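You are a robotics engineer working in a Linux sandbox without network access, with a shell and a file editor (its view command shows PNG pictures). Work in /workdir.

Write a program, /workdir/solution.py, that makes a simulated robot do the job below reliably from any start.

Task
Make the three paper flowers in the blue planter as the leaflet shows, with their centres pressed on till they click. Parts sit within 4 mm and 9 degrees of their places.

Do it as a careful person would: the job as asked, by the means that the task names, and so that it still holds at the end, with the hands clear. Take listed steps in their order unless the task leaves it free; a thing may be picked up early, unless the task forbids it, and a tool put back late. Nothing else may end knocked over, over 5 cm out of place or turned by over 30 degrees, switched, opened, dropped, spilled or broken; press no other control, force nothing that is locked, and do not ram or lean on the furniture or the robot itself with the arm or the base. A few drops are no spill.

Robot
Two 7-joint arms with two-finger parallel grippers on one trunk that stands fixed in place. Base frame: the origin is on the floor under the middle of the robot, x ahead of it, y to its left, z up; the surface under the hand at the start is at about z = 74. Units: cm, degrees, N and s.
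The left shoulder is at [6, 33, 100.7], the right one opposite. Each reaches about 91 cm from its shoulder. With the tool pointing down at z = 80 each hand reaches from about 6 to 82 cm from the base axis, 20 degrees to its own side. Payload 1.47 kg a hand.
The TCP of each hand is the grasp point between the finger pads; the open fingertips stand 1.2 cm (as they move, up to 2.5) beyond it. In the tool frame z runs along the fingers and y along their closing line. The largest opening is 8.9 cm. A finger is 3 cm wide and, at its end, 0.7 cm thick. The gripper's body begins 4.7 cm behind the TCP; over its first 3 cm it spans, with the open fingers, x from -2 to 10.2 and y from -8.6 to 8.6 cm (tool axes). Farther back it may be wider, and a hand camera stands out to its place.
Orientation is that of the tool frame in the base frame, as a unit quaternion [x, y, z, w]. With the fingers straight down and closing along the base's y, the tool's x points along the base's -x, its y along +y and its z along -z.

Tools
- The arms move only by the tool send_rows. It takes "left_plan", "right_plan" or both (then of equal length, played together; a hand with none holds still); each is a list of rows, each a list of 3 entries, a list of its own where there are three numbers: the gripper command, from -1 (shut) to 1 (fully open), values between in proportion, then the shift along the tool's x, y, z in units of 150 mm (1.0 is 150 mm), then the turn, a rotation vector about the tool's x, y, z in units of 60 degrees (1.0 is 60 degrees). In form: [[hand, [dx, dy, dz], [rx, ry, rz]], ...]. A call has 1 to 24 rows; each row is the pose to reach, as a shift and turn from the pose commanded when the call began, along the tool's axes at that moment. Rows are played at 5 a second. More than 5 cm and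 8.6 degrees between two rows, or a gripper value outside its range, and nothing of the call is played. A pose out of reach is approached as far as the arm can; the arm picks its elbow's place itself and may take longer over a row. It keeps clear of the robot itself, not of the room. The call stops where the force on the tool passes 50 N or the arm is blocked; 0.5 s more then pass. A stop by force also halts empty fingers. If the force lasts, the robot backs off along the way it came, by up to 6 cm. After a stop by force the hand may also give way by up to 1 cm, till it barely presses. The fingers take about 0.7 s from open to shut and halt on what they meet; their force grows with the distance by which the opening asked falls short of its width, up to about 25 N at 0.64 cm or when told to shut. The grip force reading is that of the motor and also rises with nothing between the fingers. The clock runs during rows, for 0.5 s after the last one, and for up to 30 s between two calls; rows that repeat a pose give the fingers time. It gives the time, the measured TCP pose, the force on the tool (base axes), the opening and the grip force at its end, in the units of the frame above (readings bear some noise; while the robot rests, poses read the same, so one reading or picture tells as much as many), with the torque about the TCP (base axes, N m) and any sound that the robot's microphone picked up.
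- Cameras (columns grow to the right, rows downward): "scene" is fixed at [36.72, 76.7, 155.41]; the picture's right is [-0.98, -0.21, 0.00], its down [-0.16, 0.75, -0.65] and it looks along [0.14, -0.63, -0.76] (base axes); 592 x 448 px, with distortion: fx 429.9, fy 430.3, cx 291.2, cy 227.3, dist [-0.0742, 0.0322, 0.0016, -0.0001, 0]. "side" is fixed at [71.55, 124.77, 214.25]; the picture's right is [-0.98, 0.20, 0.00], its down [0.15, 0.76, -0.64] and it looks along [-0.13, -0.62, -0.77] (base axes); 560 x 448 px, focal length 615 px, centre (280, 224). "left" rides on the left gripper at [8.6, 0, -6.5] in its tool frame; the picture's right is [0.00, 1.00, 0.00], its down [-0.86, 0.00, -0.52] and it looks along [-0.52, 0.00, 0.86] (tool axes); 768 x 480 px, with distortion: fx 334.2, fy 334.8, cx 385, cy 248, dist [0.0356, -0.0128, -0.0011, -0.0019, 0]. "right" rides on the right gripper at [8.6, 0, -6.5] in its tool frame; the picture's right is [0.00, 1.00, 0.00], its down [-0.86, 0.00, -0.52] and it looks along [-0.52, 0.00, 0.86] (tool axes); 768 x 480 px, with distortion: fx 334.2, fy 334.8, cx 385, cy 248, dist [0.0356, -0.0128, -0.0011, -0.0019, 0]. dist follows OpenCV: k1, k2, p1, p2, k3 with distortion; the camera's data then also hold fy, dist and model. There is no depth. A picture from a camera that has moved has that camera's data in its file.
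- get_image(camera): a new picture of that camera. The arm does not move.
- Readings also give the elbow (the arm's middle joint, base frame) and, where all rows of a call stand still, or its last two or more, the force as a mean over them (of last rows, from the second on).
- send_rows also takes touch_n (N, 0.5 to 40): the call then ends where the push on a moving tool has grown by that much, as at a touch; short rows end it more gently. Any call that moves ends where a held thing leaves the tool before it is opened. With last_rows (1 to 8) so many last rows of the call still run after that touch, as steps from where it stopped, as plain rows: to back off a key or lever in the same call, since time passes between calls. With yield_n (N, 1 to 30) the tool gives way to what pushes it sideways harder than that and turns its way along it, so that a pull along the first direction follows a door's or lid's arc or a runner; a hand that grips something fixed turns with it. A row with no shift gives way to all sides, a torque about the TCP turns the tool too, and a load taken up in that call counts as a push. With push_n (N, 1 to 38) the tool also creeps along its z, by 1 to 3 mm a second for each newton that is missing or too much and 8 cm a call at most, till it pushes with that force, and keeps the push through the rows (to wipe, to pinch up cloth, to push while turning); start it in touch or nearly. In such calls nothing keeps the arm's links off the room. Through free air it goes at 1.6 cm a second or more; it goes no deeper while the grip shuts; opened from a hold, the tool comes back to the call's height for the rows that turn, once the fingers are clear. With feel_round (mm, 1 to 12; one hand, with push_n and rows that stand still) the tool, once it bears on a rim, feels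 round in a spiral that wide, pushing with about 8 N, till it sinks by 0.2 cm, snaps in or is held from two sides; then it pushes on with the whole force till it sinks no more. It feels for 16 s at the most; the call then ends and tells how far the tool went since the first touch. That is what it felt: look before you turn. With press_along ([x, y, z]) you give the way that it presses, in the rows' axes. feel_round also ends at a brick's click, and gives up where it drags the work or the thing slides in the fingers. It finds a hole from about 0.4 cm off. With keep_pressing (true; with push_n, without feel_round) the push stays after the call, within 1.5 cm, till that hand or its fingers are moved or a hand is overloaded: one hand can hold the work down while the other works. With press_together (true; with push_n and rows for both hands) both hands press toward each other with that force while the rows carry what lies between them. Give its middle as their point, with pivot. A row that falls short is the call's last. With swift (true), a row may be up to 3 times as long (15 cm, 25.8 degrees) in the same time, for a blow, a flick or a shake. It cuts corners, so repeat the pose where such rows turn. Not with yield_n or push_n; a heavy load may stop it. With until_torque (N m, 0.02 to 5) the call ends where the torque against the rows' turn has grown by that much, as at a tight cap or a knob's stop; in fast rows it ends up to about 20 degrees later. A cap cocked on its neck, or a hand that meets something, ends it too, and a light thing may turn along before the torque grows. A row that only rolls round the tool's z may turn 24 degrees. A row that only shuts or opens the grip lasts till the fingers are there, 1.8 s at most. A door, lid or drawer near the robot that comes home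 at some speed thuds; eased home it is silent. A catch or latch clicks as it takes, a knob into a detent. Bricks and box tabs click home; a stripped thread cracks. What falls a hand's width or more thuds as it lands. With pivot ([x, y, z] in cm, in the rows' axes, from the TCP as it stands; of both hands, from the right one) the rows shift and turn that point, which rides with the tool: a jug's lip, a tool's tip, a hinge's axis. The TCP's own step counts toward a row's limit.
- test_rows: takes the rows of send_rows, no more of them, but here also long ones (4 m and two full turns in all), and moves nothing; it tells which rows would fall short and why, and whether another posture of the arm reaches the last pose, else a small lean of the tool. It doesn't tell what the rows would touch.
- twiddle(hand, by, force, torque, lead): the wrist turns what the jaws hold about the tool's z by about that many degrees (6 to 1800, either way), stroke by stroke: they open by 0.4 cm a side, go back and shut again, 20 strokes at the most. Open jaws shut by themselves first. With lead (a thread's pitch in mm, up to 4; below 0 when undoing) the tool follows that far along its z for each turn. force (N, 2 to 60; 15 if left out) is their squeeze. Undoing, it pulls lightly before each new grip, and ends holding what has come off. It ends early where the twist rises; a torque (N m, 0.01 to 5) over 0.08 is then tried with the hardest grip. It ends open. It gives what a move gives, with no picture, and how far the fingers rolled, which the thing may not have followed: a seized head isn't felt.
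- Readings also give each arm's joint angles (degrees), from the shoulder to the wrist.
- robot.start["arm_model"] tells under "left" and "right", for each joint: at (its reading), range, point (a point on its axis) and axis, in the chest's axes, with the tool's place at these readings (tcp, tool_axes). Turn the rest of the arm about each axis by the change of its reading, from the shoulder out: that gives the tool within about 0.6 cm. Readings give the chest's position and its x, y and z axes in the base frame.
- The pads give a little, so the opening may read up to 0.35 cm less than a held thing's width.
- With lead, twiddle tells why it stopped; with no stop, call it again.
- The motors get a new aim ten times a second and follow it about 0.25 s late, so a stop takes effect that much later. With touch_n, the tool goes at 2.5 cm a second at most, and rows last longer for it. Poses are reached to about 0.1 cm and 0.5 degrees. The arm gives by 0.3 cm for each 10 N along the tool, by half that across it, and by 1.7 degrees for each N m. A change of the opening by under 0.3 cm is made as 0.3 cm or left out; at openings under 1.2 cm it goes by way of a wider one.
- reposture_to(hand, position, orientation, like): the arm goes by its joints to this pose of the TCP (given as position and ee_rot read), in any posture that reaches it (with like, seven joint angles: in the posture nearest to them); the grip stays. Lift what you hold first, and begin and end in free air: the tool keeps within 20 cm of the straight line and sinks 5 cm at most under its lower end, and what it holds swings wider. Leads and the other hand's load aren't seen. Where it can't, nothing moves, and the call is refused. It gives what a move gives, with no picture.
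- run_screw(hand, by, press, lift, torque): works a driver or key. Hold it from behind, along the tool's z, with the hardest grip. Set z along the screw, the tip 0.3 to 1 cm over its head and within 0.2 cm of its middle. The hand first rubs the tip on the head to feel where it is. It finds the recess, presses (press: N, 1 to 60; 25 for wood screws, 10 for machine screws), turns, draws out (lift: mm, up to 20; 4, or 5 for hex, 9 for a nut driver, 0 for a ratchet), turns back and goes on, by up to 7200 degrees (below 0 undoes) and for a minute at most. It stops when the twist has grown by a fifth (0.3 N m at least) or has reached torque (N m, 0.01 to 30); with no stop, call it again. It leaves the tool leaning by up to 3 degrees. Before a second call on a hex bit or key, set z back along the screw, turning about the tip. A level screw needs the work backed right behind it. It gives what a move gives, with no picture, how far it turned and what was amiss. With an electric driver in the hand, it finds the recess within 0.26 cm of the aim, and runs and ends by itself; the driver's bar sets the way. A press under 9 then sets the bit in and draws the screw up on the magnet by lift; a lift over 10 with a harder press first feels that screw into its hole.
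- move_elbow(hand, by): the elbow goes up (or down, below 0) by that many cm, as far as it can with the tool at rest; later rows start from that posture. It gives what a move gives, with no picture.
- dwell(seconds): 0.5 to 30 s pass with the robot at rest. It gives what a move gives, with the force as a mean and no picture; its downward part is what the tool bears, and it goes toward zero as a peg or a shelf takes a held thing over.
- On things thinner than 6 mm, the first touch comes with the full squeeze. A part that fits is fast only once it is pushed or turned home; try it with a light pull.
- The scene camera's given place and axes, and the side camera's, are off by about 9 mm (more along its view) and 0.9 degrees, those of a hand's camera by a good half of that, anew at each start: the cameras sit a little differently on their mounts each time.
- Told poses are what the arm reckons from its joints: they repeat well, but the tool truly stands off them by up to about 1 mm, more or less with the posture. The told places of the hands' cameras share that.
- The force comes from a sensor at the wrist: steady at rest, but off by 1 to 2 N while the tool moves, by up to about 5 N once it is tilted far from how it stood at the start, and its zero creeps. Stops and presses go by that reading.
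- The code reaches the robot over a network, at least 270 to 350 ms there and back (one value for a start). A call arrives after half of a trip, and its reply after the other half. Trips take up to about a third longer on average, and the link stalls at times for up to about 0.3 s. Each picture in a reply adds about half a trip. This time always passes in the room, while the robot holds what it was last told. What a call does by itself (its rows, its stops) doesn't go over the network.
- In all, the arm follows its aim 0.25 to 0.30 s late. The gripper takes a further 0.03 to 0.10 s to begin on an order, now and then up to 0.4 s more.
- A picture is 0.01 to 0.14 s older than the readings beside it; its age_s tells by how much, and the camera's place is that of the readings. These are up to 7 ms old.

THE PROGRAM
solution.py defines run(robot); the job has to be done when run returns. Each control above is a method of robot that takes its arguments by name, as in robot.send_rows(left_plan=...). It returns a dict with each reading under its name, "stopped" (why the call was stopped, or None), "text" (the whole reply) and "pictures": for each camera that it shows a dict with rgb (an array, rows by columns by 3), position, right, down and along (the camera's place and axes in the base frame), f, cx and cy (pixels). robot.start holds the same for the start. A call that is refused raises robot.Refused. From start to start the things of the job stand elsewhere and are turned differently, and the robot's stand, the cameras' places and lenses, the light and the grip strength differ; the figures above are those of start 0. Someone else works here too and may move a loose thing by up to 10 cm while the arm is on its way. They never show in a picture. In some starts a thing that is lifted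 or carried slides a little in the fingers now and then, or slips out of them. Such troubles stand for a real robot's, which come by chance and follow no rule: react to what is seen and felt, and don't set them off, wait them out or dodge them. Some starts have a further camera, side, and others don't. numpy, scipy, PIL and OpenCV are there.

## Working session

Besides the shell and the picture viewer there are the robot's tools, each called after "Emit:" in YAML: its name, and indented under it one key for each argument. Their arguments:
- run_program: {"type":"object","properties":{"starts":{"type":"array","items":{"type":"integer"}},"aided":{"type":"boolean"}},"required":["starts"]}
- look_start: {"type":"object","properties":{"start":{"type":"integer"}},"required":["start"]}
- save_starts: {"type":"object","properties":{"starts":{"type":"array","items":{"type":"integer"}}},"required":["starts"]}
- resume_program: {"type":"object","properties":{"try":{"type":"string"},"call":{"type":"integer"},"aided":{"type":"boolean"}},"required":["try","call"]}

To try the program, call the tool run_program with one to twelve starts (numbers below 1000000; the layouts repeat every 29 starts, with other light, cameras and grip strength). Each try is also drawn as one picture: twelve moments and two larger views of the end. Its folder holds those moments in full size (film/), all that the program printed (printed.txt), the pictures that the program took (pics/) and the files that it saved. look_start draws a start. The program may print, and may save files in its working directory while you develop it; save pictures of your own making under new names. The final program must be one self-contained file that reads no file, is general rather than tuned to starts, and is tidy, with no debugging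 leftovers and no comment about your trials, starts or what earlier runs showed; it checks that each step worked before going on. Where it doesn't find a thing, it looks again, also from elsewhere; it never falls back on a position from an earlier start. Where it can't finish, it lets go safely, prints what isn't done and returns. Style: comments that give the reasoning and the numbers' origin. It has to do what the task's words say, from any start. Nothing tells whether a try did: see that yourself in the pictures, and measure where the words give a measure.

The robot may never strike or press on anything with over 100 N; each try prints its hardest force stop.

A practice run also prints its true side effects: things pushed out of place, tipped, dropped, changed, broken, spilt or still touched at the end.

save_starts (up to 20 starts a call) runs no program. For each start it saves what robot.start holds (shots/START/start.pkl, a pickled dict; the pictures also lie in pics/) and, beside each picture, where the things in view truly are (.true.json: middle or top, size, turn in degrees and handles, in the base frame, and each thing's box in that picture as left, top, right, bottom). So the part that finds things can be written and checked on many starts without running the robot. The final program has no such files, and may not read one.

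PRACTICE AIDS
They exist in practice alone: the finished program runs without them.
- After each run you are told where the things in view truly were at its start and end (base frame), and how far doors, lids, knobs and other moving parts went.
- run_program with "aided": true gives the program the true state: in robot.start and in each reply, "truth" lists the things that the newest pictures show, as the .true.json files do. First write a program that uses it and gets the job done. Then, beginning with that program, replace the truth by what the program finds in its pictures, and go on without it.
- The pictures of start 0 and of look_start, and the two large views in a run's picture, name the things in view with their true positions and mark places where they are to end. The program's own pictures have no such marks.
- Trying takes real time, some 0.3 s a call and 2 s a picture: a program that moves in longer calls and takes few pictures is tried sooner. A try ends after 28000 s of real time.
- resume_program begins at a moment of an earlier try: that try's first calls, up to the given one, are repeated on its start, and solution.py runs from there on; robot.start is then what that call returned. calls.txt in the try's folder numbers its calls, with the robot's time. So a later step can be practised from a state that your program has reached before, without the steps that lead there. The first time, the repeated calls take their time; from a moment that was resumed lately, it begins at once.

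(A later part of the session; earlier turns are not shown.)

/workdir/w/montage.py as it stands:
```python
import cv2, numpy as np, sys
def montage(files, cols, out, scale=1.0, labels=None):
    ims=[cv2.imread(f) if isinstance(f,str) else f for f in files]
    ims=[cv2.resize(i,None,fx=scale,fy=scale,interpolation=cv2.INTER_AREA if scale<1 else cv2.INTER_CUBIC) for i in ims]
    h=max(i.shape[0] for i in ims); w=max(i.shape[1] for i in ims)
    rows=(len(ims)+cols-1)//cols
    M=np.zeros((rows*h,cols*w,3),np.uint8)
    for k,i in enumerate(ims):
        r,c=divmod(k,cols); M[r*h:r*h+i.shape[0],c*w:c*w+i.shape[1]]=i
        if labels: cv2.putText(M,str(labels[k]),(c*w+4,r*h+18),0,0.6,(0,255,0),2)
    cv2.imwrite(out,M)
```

```bash
cd /workdir/w; cat src/f_bench.py
```

```text
# ---------------------------------------------------------------- the table and what is on it

KIT = {(SHORT, "green"): 2, (TALL, "green"): 1, (LEAF, "green"): 3, (LARGE, "pink"): 2, (LARGE, "purple"): 1,
       (SMALL, "white"): 2, (SMALL, "orange"): 1, (CENTRE, "yellow"): 3}

# How far a thing may be from where it is expected: along its x, y, z, and about them.
ROUGH = np.array([1, 1, 1, 25, 25, 25.0])
LOOSE = np.array([0.5, 0.5, 0.3, 5, 5, 10.0])
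STANDING = np.array([0.5, 0.5, 0.05, 0.5, 0.5, 1.0])
LEVEL = np.array([0.7, 0.7, 0.5, 0.1, 0.1, 10.0])
MISFIT = 0.3   # right poses leave a tenth or so of the silhouette unexplained, wrong ones over a third


def aimed(point, axes, sight):
    """The tool pose with these axes that has a point at this place in its camera's frame."""
    return frame(point - axes @ apply(CAMERA_IN_TOOL, sight), axes)


class Bench:
    """What is known of the table, and the means to look at it."""

    def __init__(self, robot):
        readings = dict(robot.start)
        self.arms = [Arm(robot, name, readings) for name in ("right", "left")]
        self.planter = Thing(PLANTER, "blue", np.eye(4))
        self.things = []
        # Until the table has been seen, the hands stay higher than a stem in its socket.
        self.room = grid(np.arange(48, 100, 3.0), np.arange(-70, 70, 3.0), [TABLE + 19]).reshape(-1, 3)

    def other(self, arm):
        return self.arms[arm is self.arms[0]]

    def home(self, arm):
        """High in front of its own shoulder, out of the other arm's way."""
        return frame((arm.shoulder[0] + 26, arm.shoulder[1] + 2 * arm.side, TABLE + 28), leaning(180, 0))

    def cloud(self, arm, without=(), parked=True):
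        """Everything that this arm must not touch, with the other arm at home or where it is now."""
        other = self.other(arm)
        return np.vstack([self.room, arm_cloud(other, other.solve(self.home(other)) if parked else other.joints)]
                         + [thing.cloud for thing in self.things if thing is not arm.load and thing not in without])

    def park(self, arm):
        if norm(arm.pose - self.home(arm)) > 1:
            if not Route(arm, self.cloud(arm, parked=False)).follow(self.home(arm)):
                raise Trouble(f"no way home for the {arm.name} arm")

    def reach(self, arm, goal):
        """Bring an arm to a pose, by way of its home if need be; False if there is no way."""
        self.park(self.other(arm))
        route = Route(arm, self.cloud(arm))
        if route.follow(goal):
            return True
        home = self.home(arm)
        if route.plan(goal, (home, arm.solve(home))) is None:
            return False
        self.park(arm)
        return route.follow(goal)

    def travel(self, arm, goal):
        if not self.reach(arm, goal):
            raise Trouble(f"no free way for the {arm.name} arm")

    def visit(self, arm, choices):
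        """For each list of poses, take a picture from the first one that the arm can get to."""
        route, views = Route(arm, self.cloud(arm)), []
        for poses in choices:
            if any(route.roomy(pose, ROOMY) and self.reach(arm, pose) for pose in poses):
                views.append(arm.look())
        return views

    def far_side(self, arm, point):
        """The yaw that puts the camera on the side away from the shoulder, the middle of the wrist's range."""
        return heading(point - arm.shoulder) + 180

    def overview(self, arm, shift=0):
        """Pictures straight down from 38 cm, each 85 cm wide, over this arm's half of the table."""
        points = [np.array([x + shift, (y + shift) * arm.side, TABLE + 27])
                  for x, y in ((46, 30), (54, 46), (70, 38), (72, 14), (48, 8))]
        return self.visit(arm, [[frame(point + lift * UP, leaning(self.far_side(arm, point), pitch))
                                 for lift in (0, 4) for pitch in (-35, -25, -45)] for point in points])

    def circle_planter(self, arm):
        """Seven pictures of the planter's holes, with the hand turned in as different ways as it can be."""
        route, top = Route(arm, self.cloud(arm)), self.hole(0)
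        poses = []
        for turn, pitch in itertools.product(range(-135, 136, 15), (-55, -30, -5)):
            axes = leaning(self.far_side(arm, top) + turn, pitch)
            choices = (aimed(top, axes, (0, -0.2 * distance, distance)) for distance in (27, 31, 35, 39))
            poses += [(turn, pose) for pose in itertools.islice((p for p in choices if route.roomy(p, ROOMY)), 1)]
        chosen = poses[:1]
        while len(chosen) < min(7, len(poses)):
            chosen.append(max(poses, key=lambda new: min(norm(new[1][:3, :3] - old[:3, :3]) for _, old in chosen)))
        return self.visit(arm, [[pose] for _, pose in sorted(chosen, key=lambda choice: choice[0])])

    def stereo(self, arm, thing, axes):
        """Pictures of a thing from two sides, with the hand turned as it will be for the work.
        They are taken from 17 cm if there is room, where the least of it is hidden."""
        route, marks = Route(arm, self.cloud(arm)), apply(thing.pose, thing.kind.marks)
        options = []
        for distance in (17, 20, 24, 28, 33):
            for sight in circle(0.38 * distance, distance, 12):
                pose = aimed(marks.mean(0), axes, sight)
                view = arm.view.imagined(pose)
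                shown = view.sample(view.unhidden(self.hiders(thing, view)), view.project(marks)[None]).mean()
                if shown > 0.5 and route.roomy(pose, 1.3):
                    options.append((shown - 0.02 * distance, sight / distance, pose))
            if sum(shown > 0.9 - 0.02 * distance for shown, *_ in options) > 4:
                break
        pairs = [(a[0] + b[0] + min(norm(a[1] - b[1]), 0.7), a[2], b[2])
                 for a, b in itertools.combinations(options, 2) if norm(a[1] - b[1]) > 0.3]
        if not pairs:
            raise Trouble(f"no place from which the {arm.name} arm can look at the {thing}")
        views = []
        for pose in sorted(max(pairs, key=lambda pair: pair[0])[1:], key=lambda pose: norm(pose - arm.pose)):
            self.travel(arm, pose)
            views.append(arm.look())
        return views

    def hole(self, along):
        return apply(self.planter.pose, (along, 0, PLANTER.height))

    def measure_table_colour(self, arm, views):
        points = grid(np.arange(30, 75.0), np.arange(-45, 45.0), [TABLE])[:, :, 0]
        tones = np.vstack([chroma(view.sample(view.rgb, view.project(points)))
                           [view.sample(view.unhidden(), view.project(points)) > 0] for view in views])
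        middle = np.median(tones, axis=0)
        table = (norm(tones[:, :2] - middle[:2], axis=1) < 0.15) & (np.abs(tones[:, 2] - middle[2] + 0.2) < 0.4)
        arm.table_colour = np.median(tones[table], axis=0) * np.float32([1, 1, 1, 0])

    def calibrate(self, arm, views):
        """Bundle adjustment of the camera's seat and the planter's place on the holes seen from all round."""
        for _ in range(2):   # the second pass finds the holes that the first, rough seat missed
            found = [(view, along, find_hole(view, self.hole(along))) for view in views for along in HOLES]
            found = [(view, along, view.project(point)) for view, along, point in found if point is not None]
            if len(found) < 10:
                return False
            before = self.planter.pose

            def residual(values):
                arm.mount = frame(values[:3], rotation(values[3:6]))
                arm.offset = UP * values[6]
                self.planter.pose = before @ frame((*values[7:9], 0)) @ spin(values[9])
                misses = [view.project(self.hole(along)) - pixel for view, along, pixel in found]
                return np.concatenate([*misses, values[:6] * 0.4])   # the seat is off by some 6 mm and 0.6 degrees

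            result = least_squares(residual, np.zeros(10), loss="soft_l1", f_scale=0.5)
            misses = residual(result.x)[:-6]
        arm.trust(arm.look())
        return np.percentile(np.abs(misses), 85) < 0.8

    def hiders(self, thing, view):
        """The shapes (kind, pose) that may stand before a thing in a view, or be mistaken for it."""
        if thing is view.load:
            return []
        return [(other.shape, view.tool @ view.hold if other is view.load else other.pose)
                for other in self.things if other is not thing
                and (other is view.load or other.colour == thing.colour or other.top > thing.top + 0.4)]

    def patches(self, thing, views, margin=0.6, cell=0.06):
        return [Patch(view, thing.shape, thing.colour, thing.pose, self.hiders(thing, view), margin, cell)
                for view in views]

    def best_patches(self, thing, views, count=4, **options):
        """The cut-outs of the views that show the thing wholly and from near."""
        views = [view for view in views if np.all(np.abs(view.project(thing.middle) - view.centre) < view.size / 2)]
        patches = self.patches(thing, views, **options)
        worth = []
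        for patch in patches:
            drawn = patch.draw(thing.pose)
            seen = (patch.seen * patch.weight * cv2.dilate(drawn, disc(0.6 / patch.cell))).sum()
            shown = min((drawn * patch.weight).sum(), 1.3 * seen) / (drawn.sum() + 1)
            worth.append(shown ** 3 / norm(patch.view.camera[:3, 3] - thing.middle) * (shown > 0.4))
        return [patches[i] for i in np.argsort(worth)[::-1][:count] if worth[i] > 0]

    def make_out(self, thing, views):
        """Find how a roughly placed part lies: flat, askew on some edge, on its side or upside down."""
        kind = thing.kind
        patches = self.best_patches(thing, views, margin=1.6, cell=0.1)
        if len(patches) < 2:
            return False
        middle = frame(thing.middle) @ spin(heading(thing.pose[:, 0]))
        turns = [(0, 0, 0), (180, 0, 0)]
        if kind is CENTRE:   # its outline tells too little of a tilt, so it is only tried in the ways it can rest
            ways = [(turn, LEVEL) for turn in turns]
            ways += [(turn_of(spin(yaw)[:3, :3] @ rotation([90, 0, 0])), LEVEL * [1, 1, 1, 1, 1, 3]) for yaw in range(0, 360, 60)]
        else:
            turns += [(25, 0, 0), (-25, 0, 0), (0, 25, 0), (0, -25, 0)] + [(90, 0, 0), (-90, 0, 0)] * (kind is LEAF)
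            ways = [(turn, ROUGH) for turn in turns]
        fits = [fit(patches, kind, middle @ frame(axes=rotation(turn)) @ frame(-kind.middle), spread, joint=middle)
                for turn, spread in ways]
        # Most parts stand upright, so another way of lying has to fit clearly better.
        thing.pose = min(fits, key=lambda found: found[1] * (1 if found[0][2, 2] > 0.7 else 1.15))[0]
        return self.locate(thing, [patch.view for patch in patches])

    def refine(self, thing, views, spread, joint=None):
        """Fit a thing to these views; if it is not there, leave it as it was and return False."""
        before = thing.pose
        for margin, cell in ((1.5, 0.12), (0.6, 0.06)):
            patches = self.patches(thing, views, margin, cell)
            thing.pose = fit(patches, thing.kind, before, spread, thing.pose, joint)[0]
        thing.misfit = misfit(patches, thing.pose)
        if thing.misfit > MISFIT:
            thing.pose = before
        return thing.misfit <= MISFIT

    def locate(self, thing, views):
        """Refine the pose of a part that rests on the table."""
        spread = LEVEL if thing.kind is CENTRE else STANDING if thing.sunk else LOOSE
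        return self.refine(thing, views, spread, frame(thing.middle))

    def find_planter(self, views):
        top = PLANTER.above(PLANTER.height)
        for pose in Map.matches(Map(views, TABLE + PLANTER.height).share("blue"), top, 0.3, 1):
            self.planter.pose = pose
            return True
        return False

    def shapes(self):
        return [(thing.shape, thing.pose) for thing in self.things if all(thing is not arm.load for arm in self.arms)]

    def find_stems(self, views):
        """Standing stems are the thin columns that are green at every height."""
        green = np.mean([Map(views, TABLE + z, self.shapes()).share("green") for z in (4.5, 6.5, 8.5, 10.5)], axis=0)
        for pose in Map.matches(green, Kind("shaft", [circle(0.45, 0)]), 0.4, 5):
            stem = Thing(TALL, "green", shifted(pose, UP * BOARD))
            stem.sunk = SOCKET_HEIGHT
            patches = self.best_patches(stem, views, 5, margin=1.0, cell=0.1)
            if len(patches) < 2:
                continue
            fits = []
            for kind in STEMS:
                for patch in patches:
                    patch.shape = kind.above(stem.sunk)
                fits.append((*fit(patches, kind, stem.pose, STANDING), kind))
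            stem.pose, _, stem.kind = min(fits, key=lambda found: found[1])
            if self.missing(stem.kind, "green") and self.locate(stem, [patch.view for patch in patches]):
                self.things += [stem, Thing(SOCKET, "wood", frame(stem.pose[:3, 3]))]

    def missing(self, kind, colour):
        return KIT[kind, colour] - sum(thing.kind is kind and thing.colour == colour for thing in self.things)

    def find_parts(self, views):
        """Add the parts that these views show and that are not yet known."""
        if any(self.missing(kind, "green") for kind in STEMS):
            self.find_stems(views)
        level = Map(views, TABLE + 1.2, self.shapes())
        bare = Map.bare(views, TABLE + BOARD / 2)
        for kind, colour in KIT:
            if kind in STEMS or not self.missing(kind, colour):
                continue
            for pose in Map.matches(level.share(colour), kind, 0.25, self.missing(kind, colour) + 3):
                # A part lies on wood, unlike the flowers printed on the leaflet.
                around = np.abs(norm(Map.XY - pose[:2, 3], axis=-1) - kind.span - 1.5) < 1
                thing = Thing(kind, colour, shifted(pose, UP * BOARD / 2))
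                if self.missing(kind, colour) and bare[around].mean() > 0.5 and self.make_out(thing, views):
                    self.things.append(thing)

    def map_room(self, views):
        """Carve away the space through which some view saw the table. What remains, and is no part
        of the job, is furniture or wall: the leaflet, the tin, the basket, and whatever they hide."""
        levels = np.arange(0.5, 30, 2.5)
        solid = np.array([~Map.bare(views, TABLE + z) for z in levels])
        for thing in self.things:
            solid[0] &= ~Map.footprint(thing.kind, thing.pose, 3.0 if thing is self.planter else 1.5)
        solid[0] = ndimage.binary_opening(solid[0], disc(1.5 / Map.CELL)) & (Map.XY[..., 0] > 33)
        solid[0] = ndimage.binary_closing(np.pad(solid[0], 9, "edge"), disc(2 / Map.CELL))[9:-9, 9:-9]
        columns = np.cumprod(solid, axis=0)[:, ::5, ::5] > 0
        columns = np.concatenate([columns[:1], columns, *[columns[-1:]] * 12])   # walls go on upwards
        skin = columns & ~ndimage.binary_erosion(columns, border_value=1)
        layer, i, j = np.nonzero(skin)
        self.room = np.column_stack([Map.XY[::5, ::5][i, j], TABLE + levels[0] + 2.5 * layer])

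    def survey(self):
        """Look over the table, calibrate both cameras, and find the parts and the furniture."""
        views = {arm: [arm.view] + self.overview(arm) for arm in self.arms}
        for arm in self.arms:
            self.measure_table_colour(arm, views[arm])
        for arm in self.arms[::-1]:
            for attempt in range(3):
                if self.find_planter(views[arm]):
                    views[arm] += self.circle_planter(arm)
                    if self.calibrate(arm, views[arm]):
                        break
                views[arm] = self.overview(arm, 3 * attempt - 3)
            else:
                raise Trouble(f"the {arm.name} camera does not show the planter's holes")
        self.things = [self.planter]
        views = sum(views.values(), [])
        self.find_parts(views)
        for arm in self.arms:
            if any(self.missing(*part) for part in KIT):
                views += self.overview(arm, 5)
                self.find_parts(views)
        self.map_room(views)

    def search(self, kind, colour):
        """Look over the table for a part whose place is not known, from somewhere else each time."""
        views = []
        for shift, arm in itertools.product((0, 5, -5), self.arms[::-1] if kind in (*STEMS, LARGE) else self.arms):
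            if not self.missing(kind, colour):
                return
            views += self.overview(arm, shift)
            self.find_parts(views)
```

```bash
cd /workdir/w; cat src/g_grasp.py src/h_job.py
```

```text
# ---------------------------------------------------------------- grasps

# The leaflet's steps, each with the parts for the holes in the order of HOLES.
STEPS = [[(SHORT, "green"), (SHORT, "green"), (TALL, "green")], [(LEAF, "green")] * 3,
         [(LARGE, "pink"), (LARGE, "pink"), (LARGE, "purple")],
         [(SMALL, "white"), (SMALL, "white"), (SMALL, "orange")], [(CENTRE, "yellow")] * 3]
# In the leaflet the leaves point 35 degrees left of the planter's length, and one petal of each ring along it.
YAW = {LEAF: 35.0}
# Where the hubs come to rest, over the top of the green shaft.
STACK = {LARGE: 0.0, SMALL: 1.15, CENTRE: 2.5}
# The pads' corners go this far over a hub's foot: as low as the petals let them.
PINCH = {LEAF: 0.35, LARGE: 0.5, SMALL: 0.65, CENTRE: 0.35}
STEM_GRIP = 4.4          # below the tip, so that the pads bear on the shaft
PITCHES = (-55, 25)      # on the table, beyond these the hand's back or its camera would touch
SNUG = 0.9               # the least clearance for slow, straight moves
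ASKEW = 10.0             # a part tilted by more is laid flat before it is mounted


def opening_for(kind):
    """Petals rise outwards, so the fingers get deepest on a ring if they only just pass its hub."""
    return 2 * kind.radius + (0.6 if kind.folds else 1.9 if kind in STEMS else 1.1)


def waist(kind):
    """The point of a part's axis that is held."""
    return UP * (kind.height - STEM_GRIP if kind in STEMS else 0.8)


def grasp_pose(thing, yaw, pitch):
    """A standing stem is held with the middle of the pads, all else with their lowest corners."""
    kind, axes = thing.kind, leaning(yaw, pitch)
    point = apply(thing.pose, waist(kind))
    if kind in STEMS and thing.tilt < 45:
        return frame(point - axes @ (0, 0, 0.6), axes)
    floor = max(apply(thing.pose, kind.points)[:, 2].min(), TABLE)
    point[2] = max(point[2] - 0.8 + PINCH.get(kind, 0), floor + 0.35)
    return frame(point - axes @ (1.3 * np.clip(pitch / 20, -1, 1), 0, 2.5), axes)


def squared(kind, hold):
    """A part's pose in the tool once the jaws have centred it and set its axis square to them."""
    axis = hold[:3, 2]
    about = np.cross(axis, axis * [1, 0, 1])
    axes = rotation(about / (norm(about) + 1e-9) * angle_between(axis, axis * [1, 0, 1])) @ hold[:3, :3]
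    return frame(apply(hold, waist(kind)) * [1, 0, 1] - axes @ waist(kind), axes)


def lean(hold):
    """The pitch of the hand at which the part in it is upright."""
    return -np.degrees(np.arctan2(hold[0, 2], -hold[2, 2]))


def resting_pitch(kind, hold):
    """The pitch at which to set a part down: upright if the hand can turn that far, else on its side."""
    for rest in (0, 90, -90):
        pitch = wrap(lean(hold) + rest)
        if PITCHES[0] - 15 < pitch < PITCHES[1] + 15 and (rest == 0 or kind not in (LARGE, SMALL)):
            return np.clip(pitch, *PITCHES), rest
    return None, 180


def awkwardness(thing, pose, pitch):
    """How badly a grasp suits the part's shape; None if it cannot work."""
    kind, closing = thing.kind, pose[:3, 1] @ thing.pose[:3, :3]
    skew = np.degrees(np.arcsin(min(abs(closing[2]), 1)))
    if skew > 20:
        return None
    cost = skew / 6 + 3 * sum(abs(wrap(heading(pose[:3, 1]) - failed, 180)) < 25 for failed in thing.failed)
    if kind in (LEAF, SMALL):   # between two petals the fingers get deeper
        cost += (1 + np.cos(np.radians(kind.folds * heading(closing)))) * (1.2 if kind is LEAF else 0.5)
    best = -22 if kind in STEMS else -37 * (thing.tilt < 45)
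    return cost + abs((lean(inverse(pose) @ thing.pose) if thing.tilt < 45 else pitch / 3) - best) / 12


class Planner(Bench):
    """Chooses the arm and the hand's turn for taking a part and for putting it in its place."""

    def flower(self, along):
        """What is mounted over a hole, from the stem up."""
        return sorted((thing for thing in self.things if thing.flower == along), key=lambda thing: thing.pose[2, 3])

    def seat(self, kind, along):
        """The pose of a part in the finished flower, if the stem stands upright."""
        stem = STEPS[0][HOLES.index(along)][0]
        height = 0 if kind in STEMS else COLLAR if kind is LEAF else stem.height - TIP + STACK[kind]
        return self.planter.pose @ frame((along, 0, PLANTER.height - HOLE_DEPTH + height)) @ spin(YAW.get(kind, 0))

    def way_in(self, kind, along):
        """How far a part goes down from where it enters to its seat."""
        stem = STEPS[0][HOLES.index(along)][0]
        return HOLE_DEPTH if kind in STEMS else self.seat(stem, along)[2, 3] + stem.height - self.seat(kind, along)[2, 3]

    def strain(self, arm, poses, gap, cloud, mate=None, load=None):
        """The cost of working at these poses, which grows as room, reach and the wrist's turn run out."""
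        room = np.inf
        for pose in poses:
            joints = arm.solve(pose)
            if joints is None:
                return np.inf
            room = min(room, clearance(arm, pose, joints, gap, cloud, mate, load))
            if room < SNUG:
                return np.inf
        return 1.5 * max(0, 3 - room) + (joints[6] / 110) ** 2 + max(0, 45 - joints[3]) / 20

    def berths(self, arm, thing, hold, along):
        """The ways (cost, the part's pose) in which an arm can put the part that it holds so on its seat."""
        kind, mates = thing.kind, [mate for mate in self.flower(along) if mate is not thing]
        cloud = self.cloud(arm, [thing, *mates] + [self.planter] * (kind in STEMS))
        mate = np.vstack([mate.cloud for mate in mates] + [self.planter.cloud])
        for turn in np.arange(0, 360, 360 / (kind.folds or 18)):
            seat = self.seat(kind, along) @ spin(turn)
            poses = [shifted(seat, UP * rise) @ inverse(hold) for rise in np.linspace(0, self.way_in(kind, along) + 3, 3)]
            cost = self.strain(arm, poses, opening_for(kind), cloud, mate, (kind, hold))
            if cost < np.inf:
                yield cost, seat

    def grasps(self, thing, arms=None, extra=()):
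        """The feasible grasps (cost, arm, yaw, pitch), cheapest first. extra are further things to keep clear of."""
        kind, found = thing.kind, []
        pitches = (-55, -45, -30, 0, 15, 25) if thing.tilt > 45 else (-30, -20, -8) if kind in STEMS else (-55, -46, -38, -25, -8, 15)
        mates = self.flower(thing.flower) if thing.flower is not None else [thing]
        mate = np.vstack([mate.cloud for mate in mates])
        for arm in arms or self.arms:
            cloud = np.vstack([self.cloud(arm, mates)] + [other.cloud for other in extra])
            for yaw, pitch in itertools.product(range(0, 360, 15), pitches):
                pose = grasp_pose(thing, yaw, pitch)
                cost = awkwardness(thing, pose, pitch)
                if cost is not None:
                    cost += self.strain(arm, [pose, shifted(pose, 6 * UP)], opening_for(kind), cloud, mate)
                    found += [(cost, arm, yaw, pitch)] * bool(cost < np.inf)
        return sorted(found, key=lambda grasp: grasp[0])

    def ready(self, thing):
        """Whether a part lies so that it can be held well enough for mounting."""
        if thing.kind is CENTRE:   # one that is askew shows it by resting neither on the table nor on a board
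            return thing.tilt < ASKEW and abs(abs(thing.pose[2, 3] - TABLE - BOARD / 2) - BOARD / 2) < 0.22
        return thing.kind in STEMS or thing.tilt < ASKEW

    def choose(self, thing, along, arms=None):
        """The best grasp (cost, arm, yaw, pitch, direct): direct if the part can go to its seat in it,
        or else one in which it can be laid down better."""
        best, detour = None, 8.0
        for cost, arm, yaw, pitch in self.grasps(thing, arms):
            if best and cost >= best[0]:
                break
            hold = squared(thing.kind, inverse(grasp_pose(thing, yaw, pitch)) @ thing.pose)
            options = [(cost + detour + abs(resting_pitch(thing.kind, hold)[1]) / 9, False)] * (thing.kind not in STEMS)
            if along is not None and self.ready(thing) and (thing.kind in STEMS or -50 < lean(hold) < -20):
                options += [(cost + more, True) for more, _ in self.berths(arm, thing, hold, along)]
            if options and (best is None or min(options)[0] < best[0]):
                best = (min(options)[0], arm, yaw, pitch, min(options)[1])
        if best is None:
            raise Trouble(f"no way to take hold of the {thing}")
        return best

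    def clearing(self, arm):
        """The tool pose at which to lay the load down: on the bare strip of table before the boards,
        which both arms reach from all sides, and as far from other things as may be."""
        thing, hold = arm.load, arm.hold
        pitch = resting_pitch(thing.kind, hold)[0]
        pitch = PITCHES[0] if pitch is None else pitch
        cloud, options = self.cloud(arm), []
        for spot in grid([35.0, 38.0], np.arange(-24, 25, 4.0), [TABLE]).reshape(-1, 3):
            free = norm(cloud[cloud[:, 2] < TABLE + 20, :2] - spot[:2], axis=1).min()
            for yaw in range(0, 360, 30) if free > thing.kind.span + 2 else ():
                part = frame(axes=leaning(yaw, pitch)) @ hold
                lowest = apply(part, thing.kind.points)[:, 2].min()
                pose = frame(spot - apply(part, thing.kind.middle) * [1, 1, 0] - lowest * UP, leaning(yaw, pitch))
                cost = self.strain(arm, [pose, shifted(pose, 6 * UP)], opening_for(thing.kind), cloud, load=(thing.kind, hold))
                options.append((cost + max(0, 14 - free) + abs(spot[1]) / 15 + norm(spot - thing.middle) / 20, pose))
        cost, pose = min(options, key=lambda option: option[0], default=(np.inf, None))
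        if cost == np.inf:
            raise Trouble(f"no room to lay down the {thing}")
        return pose


# ---------------------------------------------------------------- the job

# How far a part in the fingers may be off: along the jaws, across them and along its axis, and about these.
HELD = np.array([0.25, 0.12, 0.12, 0.5, 3, 8.0])
PLANTED = np.array([0.15, 0.15, 0.05, 2, 2, 1.0])   # a stem may lean in its hole by 2.6 degrees
MOUNTED = np.array([0.4, 0.4, 0.3, 2, 2, 8.0])
TOUCH = 3.0
# Where to try again when a part lands on the rim: a bore takes its stem from about 1 mm off.
PECKS = np.vstack([[0, 0, 0], circle(0.14, 0, 6)[[0, 3, 1, 4, 2, 5]], circle(0.28, 0, 10)])


class Job(Planner):

    def forget(self, thing):
        self.things.remove(thing)

    def check_hold(self, arm, views=None):
        """See that the load is still in the fingers, and measure how it sits there."""
        thing = arm.load
        self.check_grip(arm)
        for view in views or [arm.look()]:
            axis = view.tool[:3, :3] @ arm.hold[:3, 2]
            across = np.cross(view.tool[:3, 1], axis)
            thing.pose = view.tool @ arm.hold
            joint = frame(apply(thing.pose, waist(thing.kind)), np.column_stack([across, np.cross(axis, across), axis]))
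            joint[:3, :2] /= norm(across)
            if not (self.refine(thing, [view], HELD, joint) or self.refine(thing, [view], 4 * HELD, joint)):
                raise Trouble(f"the {thing} is not seen in the fingers")
            arm.hold = inverse(view.tool) @ thing.pose
        thing.pose = arm.pose @ arm.hold

    def check_grip(self, arm):
        """The fingers are told to shut 0.65 cm beyond the hub, and do so only if it is gone."""
        thing = arm.load
        if arm.gap < 2 * thing.kind.radius - 0.4:
            arm.load = None
            self.forget(thing)
            raise Trouble(f"the {thing} slipped from the fingers")

    def rise(self, arm, height, step=1.0):
        """Go straight up, as far as the arm reaches."""
        for part in (1, 0.75, 0.5, 0.25):
            if arm.solve(shifted(arm.pose, UP * height * part)) is not None:
                return arm.move(shifted(arm.pose, UP * height * part), step)

    def let_go(self, arm, height):
        thing, arm.load = arm.load, None
        arm.grip(opening_for(thing.kind))
        self.rise(arm, height)

    def take(self, thing, arm, yaw, pitch):
        """Go down on a part that has just been located, and shut the fingers on it."""
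        kind, pose = thing.kind, grasp_pose(thing, yaw, pitch)
        over = max([mate.cloud[:, 2].max() for mate in self.flower(thing.flower)] if thing.flower is not None
                   else [thing.cloud[:, 2].max()]) + 2.0 - apply(pose, (0, 0, 2.5))[2]
        self.travel(arm, shifted(pose, UP * (over + 1.0)))
        before = thing.middle
        if not self.refine(thing, [arm.look()], np.array([0.3, 0.3, 0.02, 0.3, 0.3, 1.0]), frame(before)) \
                or norm(thing.middle - before) > 0.5:
            raise Trouble(f"the {thing} is no longer where it was")
        pose = grasp_pose(thing, yaw, pitch)
        arm.move(shifted(pose, UP * (over + 0.5)))
        reply = arm.line(shifted(pose, UP * 1.3), 0.4, touch_n=TOUCH)
        if not reply["stopped"]:
            arm.line(pose, 0.1, touch_n=2.0)
        # The pads must overlap the hub by 3 mm at least.
        if arm.pose[2, 3] - pose[2, 3] < (1.0 if kind in STEMS else kind.height - PINCH[kind] - 0.3):
            arm.move(shifted(arm.pose, UP * 0.03)) if arm.force[2] > 4 else None
            arm.grip(2 * kind.radius - 0.65)
            if abs(arm.gap - 2 * kind.radius) < 0.3:
                arm.load, arm.hold = thing, squared(kind, inverse(arm.pose) @ thing.pose)
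                return
            arm.grip(opening_for(kind))
        thing.failed.append(heading(pose[:3, 1]))
        arm.move(shifted(pose, UP * (over + 1.0)), 1.0)
        raise Trouble(f"the fingers did not get hold of the {thing}")

    def fetch(self, thing, along):
        """Pick up a part. Returns the arm that has it, and whether it can be mounted as it is held."""
        _, arm, yaw, pitch, direct = self.choose(thing, along)
        for _ in range(3):
            before = thing.pose
            arm.grip(opening_for(thing.kind))
            views = self.stereo(arm, thing, leaning(yaw, pitch))
            if not self.locate(thing, views):
                self.forget(thing)
                self.find_parts(views)
                raise Trouble(f"the {thing} is no longer where it was")
            looked, axes = arm, leaning(yaw, pitch)
            _, arm, yaw, pitch, direct = self.choose(thing, along, [arm] if norm(thing.pose - before) < 0.5 else None)
            if arm is looked and norm(turn_of(axes.T @ leaning(yaw, pitch))) < 50:
                break
        self.take(thing, arm, yaw, pitch)
        sunk, thing.sunk, thing.failed = thing.sunk, 0.0, []
        self.rise(arm, sunk + 3.0, 0.6)
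        self.check_hold(arm)
        return arm, direct

    def lay_down(self, arm):
        thing = arm.load
        pose = self.clearing(arm)
        self.travel(arm, shifted(pose, 4 * UP))
        self.check_grip(arm)
        if not arm.line(shifted(pose, 1.2 * UP), 0.4, touch_n=TOUCH)["stopped"]:
            arm.line(shifted(pose, -0.3 * UP), 0.1, touch_n=1.5)
        self.let_go(arm, 5)
        views = self.stereo(arm, thing, pose[:3, :3])
        if not self.make_out(thing, views):
            self.forget(thing)
            self.find_parts(views)

    def find_way_in(self, arm, along, axes):
        """Measure a flower as it stands. Returns the point where the next part enters, and the stem's direction."""
        flower, hole = self.flower(along), self.hole(along)
        if not flower:
            views = self.stereo(arm, Thing(HOLE, "dark", frame(hole)), axes)
            found = [find_hole(view, hole) for view in views]
            if all(point is not None for point in found):
                return np.mean(found, axis=0), UP, views
            raise Trouble("the hole is not where it was")
        stem = flower[0]
        top = stem if flower[-1].kind is LEAF else flower[-1]
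        pivot = hole - UP * HOLE_DEPTH / 2
        views = self.stereo(arm, top, axes)
        if not (self.refine(top, views, PLANTED, frame(pivot)) if top is stem else self.refine(top, views, MOUNTED)):
            raise Trouble(f"the {top} is not where it was")
        axis = stem.pose[:3, 2] if top is stem else top.middle - pivot
        axis = axis / norm(axis)
        height = self.seat(stem.kind, along)[2, 3] + stem.kind.height
        return top.middle + axis * (height - top.middle[2]), axis, views

    def slide(self, arm, start, axis, depth, offset):
        """Lower the load from a pose along the stem's axis, gently where it may land. Returns how far it got."""
        kind = arm.load.kind
        # It may land as it enters, on the shoulder below the tip, and on its seat.
        stages = [(0.6, 0.1), (depth - 0.7, 0.3), (depth + 0.3, 0.1)]
        if kind is LEAF:
            stages[1:1] = [(TIP - 0.6, 0.3), (TIP + 0.6, 0.1)]
        for end, step in stages:
            gone = (start[:3, 3] - (arm.pose @ arm.hold)[:3, 3]) @ axis
            if end > gone + 0.05:
                goal = shifted(start, offset - axis * end) @ inverse(arm.hold)
                if arm.line(goal, step, touch_n=TOUCH)["stopped"]:
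                    break
        self.check_grip(arm)
        return (start[:3, 3] - (arm.pose @ arm.hold)[:3, 3]) @ axis

    def insert(self, arm, start, axis, depth):
        """Feel the load down to its seat. Where it lands short, lift it a little and try beside."""
        best, centre = -np.inf, np.zeros(3)
        pecks = iter(PECKS)
        for offset in itertools.islice(itertools.cycle([None]), 24):
            offset = centre + next(pecks, np.nan)
            if np.isnan(offset).any():
                break
            gone = (start[:3, 3] - (arm.pose @ arm.hold)[:3, 3]) @ axis
            if best > -np.inf:
                arm.move(shifted(arm.pose, axis * 0.35), 0.2)
                gone -= 0.35
            arm.move(shifted(start, offset - axis * gone) @ inverse(arm.hold), 0.5)
            gone = self.slide(arm, start, axis, depth, offset)
            if gone > depth - 0.35:
                return True
            if gone > best + 0.8:   # a new obstacle: try round the place that got this far
                if best > -np.inf:
                    centre, pecks = offset, iter(PECKS[1:7])
                best = gone
        return False

    def mount(self, arm, along):
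        """Bring the load over its flower, slide it on, and let go."""
        thing, depth = arm.load, self.way_in(arm.load.kind, along)
        berths = list(self.berths(arm, thing, arm.hold, along))
        if not berths:
            return False
        seat = min(berths, key=lambda berth: berth[0])[1]
        entry, axis, views = self.find_way_in(arm, along, (seat @ inverse(arm.hold))[:3, :3])
        start = frame(entry, tipped(axis) @ seat[:3, :3])
        self.check_hold(arm, views[-1:])
        self.travel(arm, shifted(start, 2.5 * axis) @ inverse(arm.hold))
        arm.move(shifted(start, 1.0 * axis) @ inverse(arm.hold), 1.0)
        self.check_hold(arm)
        arm.move(shifted(start, 0.5 * axis) @ inverse(arm.hold), 0.3)
        arm.clicked = False
        if not self.insert(arm, start, axis, depth):
            arm.move(shifted(start, 2.5 * axis) @ inverse(arm.hold), 0.6)
            raise Trouble(f"the {thing} did not go on")
        thing.flower, thing.clicked = along, arm.clicked
        thing.sunk = HOLE_DEPTH * (thing.kind in STEMS)
        self.let_go(arm, (STEM_GRIP + 1 if thing.kind in STEMS else depth) + 3)
        return True

    def errors(self, thing):
        """How far a mounted part is over its seat, beside its stem, and turned from its place."""
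        seat = self.seat(thing.kind, thing.flower)
        turn = wrap(heading(thing.pose[:, 0]) - heading(seat[:, 0]), 360 / thing.kind.folds) if thing.kind.folds else 0
        return thing.pose[2, 3] - seat[2, 3], norm(thing.pose[:2, 3] - seat[:2, 3]), turn

    def inspect(self, arm, thing):
        """Look at a part that has been let go on its flower."""
        views = self.stereo(arm, thing, arm.pose[:3, :3])
        if thing.kind in STEMS:
            seen = self.refine(thing, views, PLANTED * [1, 1, 8, 1, 1, 1], frame(self.hole(thing.flower)))
        else:
            seen = self.refine(thing, views, MOUNTED * ([1, 1, 1, 0.1, 0.1, 1] if thing.kind is CENTRE else 1))
        if not seen:
            self.forget(thing)
            raise Trouble(f"the {thing} is not on its flower")

    def add(self, kind, colour, along):
        """Add one part to a flower, whatever it takes. Returns whether it is there."""
        for _ in range(4):
            try:
                arm, direct = next((arm for arm in self.arms if arm.load), None), True
                if arm is None:
                    loose = self.loose(kind, colour)
                    if not loose:
                        self.search(kind, colour)
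                        loose = self.loose(kind, colour)
                    if not loose:
                        return False
                    arm, direct = self.fetch(min(loose, key=lambda thing: len(thing.failed) * 99 + thing.middle[0]), along)
                thing = arm.load
                if direct and self.mount(arm, along):
                    self.inspect(arm, thing)
                    return True
                self.lay_down(arm)
            except Trouble as trouble:
                print(f"Trying again: {trouble}.")
                for arm in self.arms:
                    if arm.load and arm.gap < 2 * arm.load.kind.radius - 0.4:
                        self.forget(arm.load)
                        arm.load = None
        return False

    def loose(self, kind, colour):
        return [thing for thing in self.things if thing.kind is kind and thing.colour == colour and thing.flower is None]

    def press(self, along):
        """Push a centre straight down with the shut fingertips, harder step by step, till it clicks."""
        centre = self.flower(along)[-1]
        top = apply(centre.pose, UP * CENTRE.height) + UP * fingertip(0)
        options = []
        for arm, yaw in itertools.product(self.arms, range(0, 360, 15)):
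            pose = frame(top, leaning(yaw, 0))
            cost = self.strain(arm, [pose, shifted(pose, 4 * UP)], 0, self.cloud(arm, self.flower(along)))
            options.append((cost + norm(top - arm.shoulder) / 30 + (norm(arm.pose - self.home(arm)) < 1), arm, pose))
        cost, arm, pose = min(options, key=lambda option: option[0])
        if cost == np.inf:
            raise Trouble("no room to press the centre")
        arm.grip(0)
        self.travel(arm, shifted(pose, 3 * UP))
        arm.look()
        arm.move(shifted(pose, 0.8 * UP))
        arm.clicked = False
        if arm.line(shifted(pose, -0.6 * UP), 0.1, touch_n=2.0)["stopped"]:
            for force in (7, 12, 17, 22, 27, 32, 38):
                # The arm gives sideways under the push, which would lean the stem; each step takes that back.
                arm.send([shifted(arm.pose, (top - arm.pose[:3, 3]) * [1, 1, 0])] * 8, push_n=force)
                if arm.clicked:
                    break
        centre.clicked = arm.clicked
        arm.move(shifted(pose, 4 * UP), 0.5)

    def make_flowers(self):
        self.survey()
        for number, step in enumerate(STEPS):
            for along, part in zip(HOLES, step):
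                if len(self.flower(along)) == number:
                    self.add(*part, along)
        for along in HOLES:
            if len(self.flower(along)) == len(STEPS) and not self.flower(along)[-1].clicked:
                self.press(along)


def run(robot):
    job = Job(robot)
    try:
        job.make_flowers()
    except Trouble as trouble:
        print(f"Giving up: {trouble}.")
    for arm in job.arms:
        job.park(arm)
```

```bash
cd /workdir/w; cat mk.sh dev_tail.py rp.py ed.py; cat x2.py | head -120; ls; ls ../runs | tail -30
```

```text
#!/bin/bash
# mk.sh [run upto]: dev build
cd /workdir/w; cat src/*.py dev_tail.py > ../solution.py
if [ -n "$1" ]; then echo "REPLAY = ('$1', $2)" >> ../solution.py; fi
python -m py_compile ../solution.py


# ---- dev only
import pickle, time, traceback, os, glob
np.set_printoptions(precision=2, suppress=True, linewidth=170)
REPLAY = None
JOINTS = lambda kw: next((np.round(r[kw.get('hand', 'left') + '_joint angles']) for n, k, r in ROBOT.log[::-1] if n != 'get_image'), '')
class Done(BaseException): pass
class Rec:
    """records replies"""
    def __init__(s, robot, n=0, start=None):
        s._r = robot; s.log = []; s.n = s.n0 = n; s.start = start or robot.start; s.snaps = []; s.rooms = []
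        s.Refused = robot.Refused if robot else type('Refused', (Exception,), {})
    def __getattr__(s, name):
        def g(**kw):
            if s._r is None: raise Done()
            s.n += 1
            try: r = getattr(s._r, name)(**kw)
            except s.Refused as e:
                s.n -= 1; print('   [%d] REFUSED' % s.n, name, str(e)[:200], np.round(kw.get('like', 0)), JOINTS(kw)); raise
            q = dict(r)
            if r.get('pictures'): q['pictures'] = {c: {k: v for k, v in p.items() if k != 'rgb'} for c, p in r['pictures'].items()}
            s.log.append((name, kw, q))
            odd = [l for l in r['text'].split('\n') if l and not l.startswith(('left_', 'right_', 'chest', 'clock', 'truth', 'stopped'))]
            if odd and name != 'get_image' and any('leant' in l or 'heard' in l or 'short' in l for l in odd): print('   [%d]' % s.n, name, [l[:130] for l in odd][:3])
            if r.get('stopped') and 'as much as was asked' not in r['stopped']: print('   [%d] STOP' % s.n, name, r['stopped'][:150])
            return r
        return g
    def save(s):
        pickle.dump(dict(start=s.start, log=s.log, n0=s.n0, snaps=s.snaps, rooms=s.rooms, base=REPLAY), open('rec.pkl', 'wb'))
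KINDS = {k.name: k for k in (PLANTER, SOCKET, HOLE, SHORT, TALL, LEAF, LARGE, SMALL, CENTRE)}
def _td(t): return copy.deepcopy(dict(vars(t), kind=t.kind.name))
def _dt(d):
    t = Thing(KINDS[d['kind']], d['colour'], d['pose']); vars(t).update(copy.deepcopy(d), kind=t.kind); return t
def snap(b, what, thing=None, views=(), **more):
    ix = lambda t: next((i for i, u in enumerate(b.things) if u is t), None)
    if not ROBOT.rooms or ROBOT.rooms[-1] is not b.room: ROBOT.rooms.append(b.room)
    ROBOT.snaps.append(dict(what=what, n=ROBOT.n, things=[_td(t) for t in b.things], planter=_td(b.planter), room=len(ROBOT.rooms) - 1,
        readings={k: v for k, v in b.arms[0].readings.items() if k not in ('pictures', 'arm_model')},
        arms=[copy.deepcopy(dict({k: v for k, v in vars(a).items() if k not in ('robot', 'readings', 'view', 'load')}, load=ix(a.load))) for a in b.arms],
        thing=None if thing is None else ix(thing) if ix(thing) is not None else _td(thing),
        views=[(getattr(v, 'n', 0), v.arm.name, v.gap, ix(v.load), v.hold) for v in views], more=copy.deepcopy(more)))
def restore(R, S, robot):
    b = Job(robot); b.things = [_dt(d) for d in S['things']]; b.room = R['rooms'][S['room']]
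    b.planter = b.things[0] if b.things else _dt(S['planter']); b.arms[0].readings.update(S['readings'])
    for a, d in zip(b.arms, S['arms']):
        lim = a.limits; vars(a).update(d); a.limits = lim; a.load = None if d['load'] is None else b.things[d['load']]
    A = {a.name: a for a in b.arms}; views = []
    for n, name, gap, load, hold in S['views']:
        v = View(rgb(R['log'][n - R['n0'] - 1][2]['pictures'][name]) if n else R['start']['pictures'][name], A[name]); v.n = n
        v.gap, v.load, v.hold = gap, None if load is None else b.things[load], hold; views.append(v)
    t = S['thing']
    return b, None if t is None else b.things[t] if isinstance(t, int) else _dt(t), views
_vinit = View.__init__
def _vi(self, *a):
    _vinit(self, *a); self.n = ROBOT.n
View.__init__ = _vi
def before(cls, name, pre):
    f = getattr(cls, name)
    def g(self, *a, **k):
        pre(self, *a, **k); return f(self, *a, **k)
    setattr(cls, name, g)
before(Bench, 'refine', lambda b, t, views, spread, joint=None: snap(b, 'refine', t, views, spread=spread, joint=joint))
before(Bench, 'find_parts', lambda b, views: snap(b, 'find_parts', None, views))
before(Bench, 'map_room', lambda b, views: snap(b, 'map_room', None, views))
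before(Bench, 'calibrate', lambda b, arm, views: snap(b, 'calibrate', None, views, arm=arm.name))
before(Job, 'add', lambda b, *a: snap(b, 'add'))
before(Job, 'press', lambda b, *a: snap(b, 'add'))
before(Job, 'fetch', lambda b, t, along: snap(b, 'fetch', t, along=along))
before(Job, 'mount', lambda b, arm, along: snap(b, 'mount', arm.load, along=along))
def load_rec(d):
    d = glob.glob(f'/workdir/runs/{d}')[0]; R = pickle.load(open(d + '/rec.pkl', 'rb'))
    files = [f for f in sorted(glob.glob(d + '/pics/*.png'), key=lambda f: int(os.path.basename(f).split('_')[0])) if not os.path.basename(f).startswith('000_')]; k = 0
    for name, kw, r in R['log']:
        if isinstance(r, dict) and r.get('pictures'):
            for c, p in r['pictures'].items():
                if 'file' not in p: p['file'] = files[k]; assert c in files[k]; k += 1
    return R
def rgb(p):
    if 'rgb' not in p: p['rgb'] = cv2.imread(p['file'])[:, :, ::-1].copy()
    return p
TN = {'planter': 'flower planter', 'large ring': 'large petal ring', 'small ring': 'small petal ring', 'centre': 'flower centre'}
def cmp(t, T):
    c = [u for u in T or [] if u['name'] == TN.get(t.kind.name, t.kind.name)]
    s = f"{str(t):17} {t.pose[:3,3].round(2)} y{heading(t.pose[:,0]):.0f} t{t.tilt:.0f} mf {getattr(t,'misfit',0):.2f}"
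    if not c: return s
    m = apply(t.pose, UP * c[0]['size'][2] / 2); u = min(c, key=lambda u: norm(m - u['centre']))
    dy = wrap(heading(t.pose[:, 0]) - u['yaw'], 360 / t.kind.folds) if t.kind.folds else 0
    return s + f" | err {m-u['centre']} yaw {dy:.0f} tilt {u['tilt']}"
def trace(cls, name, after):
    f = getattr(cls, name)
    def g(self, *a, **k):
        r = f(self, *a, **k)
        s = after(self, r, *a, **k)
        if s: print('[%d] %s: %s' % (ROBOT.n, name, s))
        return r
    setattr(cls, name, g)
TR = lambda b: b.arms[0].readings.get('truth')
SURVEYED = [False]
def _survey(b, r):
    SURVEYED[0] = True
    return '\n' + '\n'.join('     ' + cmp(t, TR(b)) for t in b.things if t.kind is not SOCKET) + f'\n room {len(b.room)} clock {b.arms[0].readings["clock"]}'
trace(Bench, 'survey', _survey)
trace(Bench, 'calibrate', lambda b, r, arm, views: f'{arm.name} {r} n {len(views)} mount {arm.mount[:3,3]} {turn_of(arm.mount)} off {arm.offset[2]:.2f} {cmp(b.planter, TR(b))}')
trace(Bench, 'refine', lambda b, r, t, views, *a: SURVEYED[0] and f'{len(views)}v {"" if r else "FAILED "}{cmp(t, TR(b))}')
trace(Planner, 'choose', lambda b, r, t, *a: f'{t} {t.middle[:2].round(0)} cost {r[0]:.1f} {r[1].name} {r[2:]}')
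trace(Job, 'take', lambda b, r, t, arm, yaw, pitch: f'gap {arm.gap} above plan {arm.pose[2,3]-grasp_pose(t,yaw,pitch)[2,3]:.2f} F {arm.force}')
trace(Job, 'check_hold', lambda b, r, arm, *a: f'waist {apply(arm.hold, waist(arm.load.kind))} lean {lean(arm.hold):.1f} roll {np.degrees(arm.hold[1,2]):.1f} gap {arm.gap}')
trace(Job, 'find_way_in', lambda b, r, arm, along, *a: f'entry {r[0]} less hole {(r[0]-b.hole(along))[:2]} axis {r[1]}')
trace(Job, 'slide', lambda b, r, arm, start, axis, depth, off: f'gone {r:.2f}/{depth:.2f} off {off[:2]} F {arm.force}')
trace(Job, 'inspect', lambda b, r, arm, t: f'{t} errors {np.array(b.errors(t))} clock {arm.readings["clock"]} cpu {time.process_time():.0f}\n')
trace(Job, 'press', lambda b, r, along: f'clicked {b.flower(along)[-1].clicked}')
trace(Job, 'lay_down', lambda b, r, arm: 'done')
def _add(b, r, *a):
    if not r: raise Done()
trace(Job, 'add', _add)
_run = run
def run(robot):
    global ROBOT, Job
    ROBOT = Rec(robot)
    if REPLAY:
        R = load_rec(REPLAY[0]); S = [S for S in R['snaps'] if S['n'] == REPLAY[1] and S['what'] in ('add', 'mount', 'fetch')][0]
        ROBOT = Rec(robot, S['n'], R['start']); job = restore(R, S, ROBOT)[0]; job.arms[0].readings.update(robot.start)
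        job.survey = lambda: None; SURVEYED[0] = True; Job = lambda robot: job
    try: _run(ROBOT)
    except Done: print('cut short')
    except Exception: traceback.print_exc(file=__import__('sys').stdout)
    print('calls', ROBOT.n, 'cpu %.0f' % time.process_time())
    ROBOT.save()
# offline replay: python rp.py RUN [upto] ; leaves JOB, ROBOT
import sys
exec(''.join(open(f).read() for f in sorted(__import__('glob').glob('/workdir/w/src/*.py')))+open('/workdir/w/dev_tail.py').read())
from montage import montage
def show(p,pose,z=3):
    im=np.exp(p.tones+p.view.arm.table_colour)[...,:3]; g=im[...,2]; im=np.stack([im[...,1]*g,g,im[...,0]*g],-1)-4
    im=255*(np.clip(im,0,255)/255)**0.7*(0.45+0.55*p.weight[...,None])
    im=cv2.resize(im.astype(np.uint8),None,fx=z,fy=z,interpolation=cv2.INTER_CUBIC)
    for a,c in((p.seen,(255,255,0)),(p.draw(pose),(0,0,255))):
        m=(cv2.resize(a,None,fx=z,fy=z,interpolation=cv2.INTER_LINEAR)>0.5).astype(np.uint8)
        cv2.drawContours(im,cv2.findContours(m,cv2.RETR_LIST,cv2.CHAIN_APPROX_NONE)[0],-1,c,1)
    return im
def state(d,n,what='refine',k=0):
    global ROBOT
    R=load_rec(d) if isinstance(d,str) else d; S=[S for S in R['snaps'] if S['n']==n and S['what']==what][k]; ROBOT=Rec(None,n,R['start']); SURVEYED[0]=True
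    return (*restore(R,S,ROBOT),S['more'])
def calls(d,a,b):
    R=load_rec(d)
    for i,(n,kw,r) in [(i,x) for i,x in enumerate(R['log'],1+R.get('n0',0)) if a<=i<=b]:
        h=kw.get('hand') or kw.get('camera') or ('left' if 'left_plan' in kw else 'right')
        o={k:(np.round(v,1).tolist() if not isinstance(v,str) else v) for k,v in kw.items() if not k.endswith('_plan') and k!='hand'}
        if isinstance(r,str): print(i,n,h,o,'REFUSED',r[:300])
        elif n=='get_image': print(i,n,os.path.basename(r['pictures'][h]['file']))
        else: print(i,n,h,len(kw.get(h+'_plan',[])),{k:v for k,v in o.items() if k not in('position','orientation')},r[h+'_position'],'J',np.round(r[h+'_joint angles']).astype(int).tolist(),'F',r[h+'_force'],'gap',r[h+'_finger_gap'],(r['stopped'] or '')[:18],r.get('heard',''))
def sub(f,a,b,n=1):
    f='/workdir/w/src/'+f if '/' not in f and not f.startswith('dev') else f
    s=open(f).read(); assert a in s,(f,a); open(f,'w').write(s.replace(a,b,n))
def _ins(self, arm, start, axis, depth):
    gone = lambda: (start[:3, 3] - (arm.pose @ arm.hold)[:3, 3]) @ axis
    at = lambda off, d, tilt=(0, 0, 0): frame(start[:3, 3] + np.r_[off, 0] - axis * d, rotation(tilt) @ start[:3, :3]) @ inverse(arm.hold)
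    T = lambda: [(t['centre'], t['tilt'], t['yaw']) for t in arm.readings['truth'] if abs(t['centre'][1] + 4.2) < 1 and abs(t['centre'][0] - 53.5) < 1]
    arm.move(at((0, 0), 2.6), 0.3); arm.look()
    for f, step in ((3, 0.1), (8, 0.1), (3, 0.4), (8, 0.4), (13, 0.15)):
      for rad in (0.07, 0.13, 0.19):
        s = ''
        for off in circle(rad, 0, 6)[:, :2] + [0, 0.02]:
            arm.move(at(off, 2.6), 0.3)
            arm.line(at(off, 4.2), step, touch_n=f); s += ' %.2f' % gone() if gone() < 3.9 else ' PASS'
            arm.move(at(off, 2.6), 0.3)
        print(f, step, rad, s, arm.gap, T())
    raise Done()
Job.insert = _ins
a.png
cal1.py
calib3.py
col1.py
dev_head.py
dev_tail.py
dv.py
e1.py
e2.py
e3.py
e4.py
e5.py
e6.py
e7.py
ed.py
m0.png
m1.png
mk.sh
montage.py
rect.py
room_013_start0.png
room_013_start11.png
room_013_start4.png
rp.py
src
src_bak1
t1.py
t2.py
t3.py
t4.py
t5.py
t6.py
t7.py
t_ik.py
t_shape.py
t_shape2.py
top.png
truth.py
v1.py
x1.py
x2.py
x_survey.py
xlib.py
003_start4
004_start0
005_start0
006_start0
007_start0
008_start3
009_start3
010_start3
011_start3
012_start3
013_start0
013_start11
013_start4
014_start3
015_start3
016_start3
017_start3
018_start3
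019_start3
020_start3
021_start3
```

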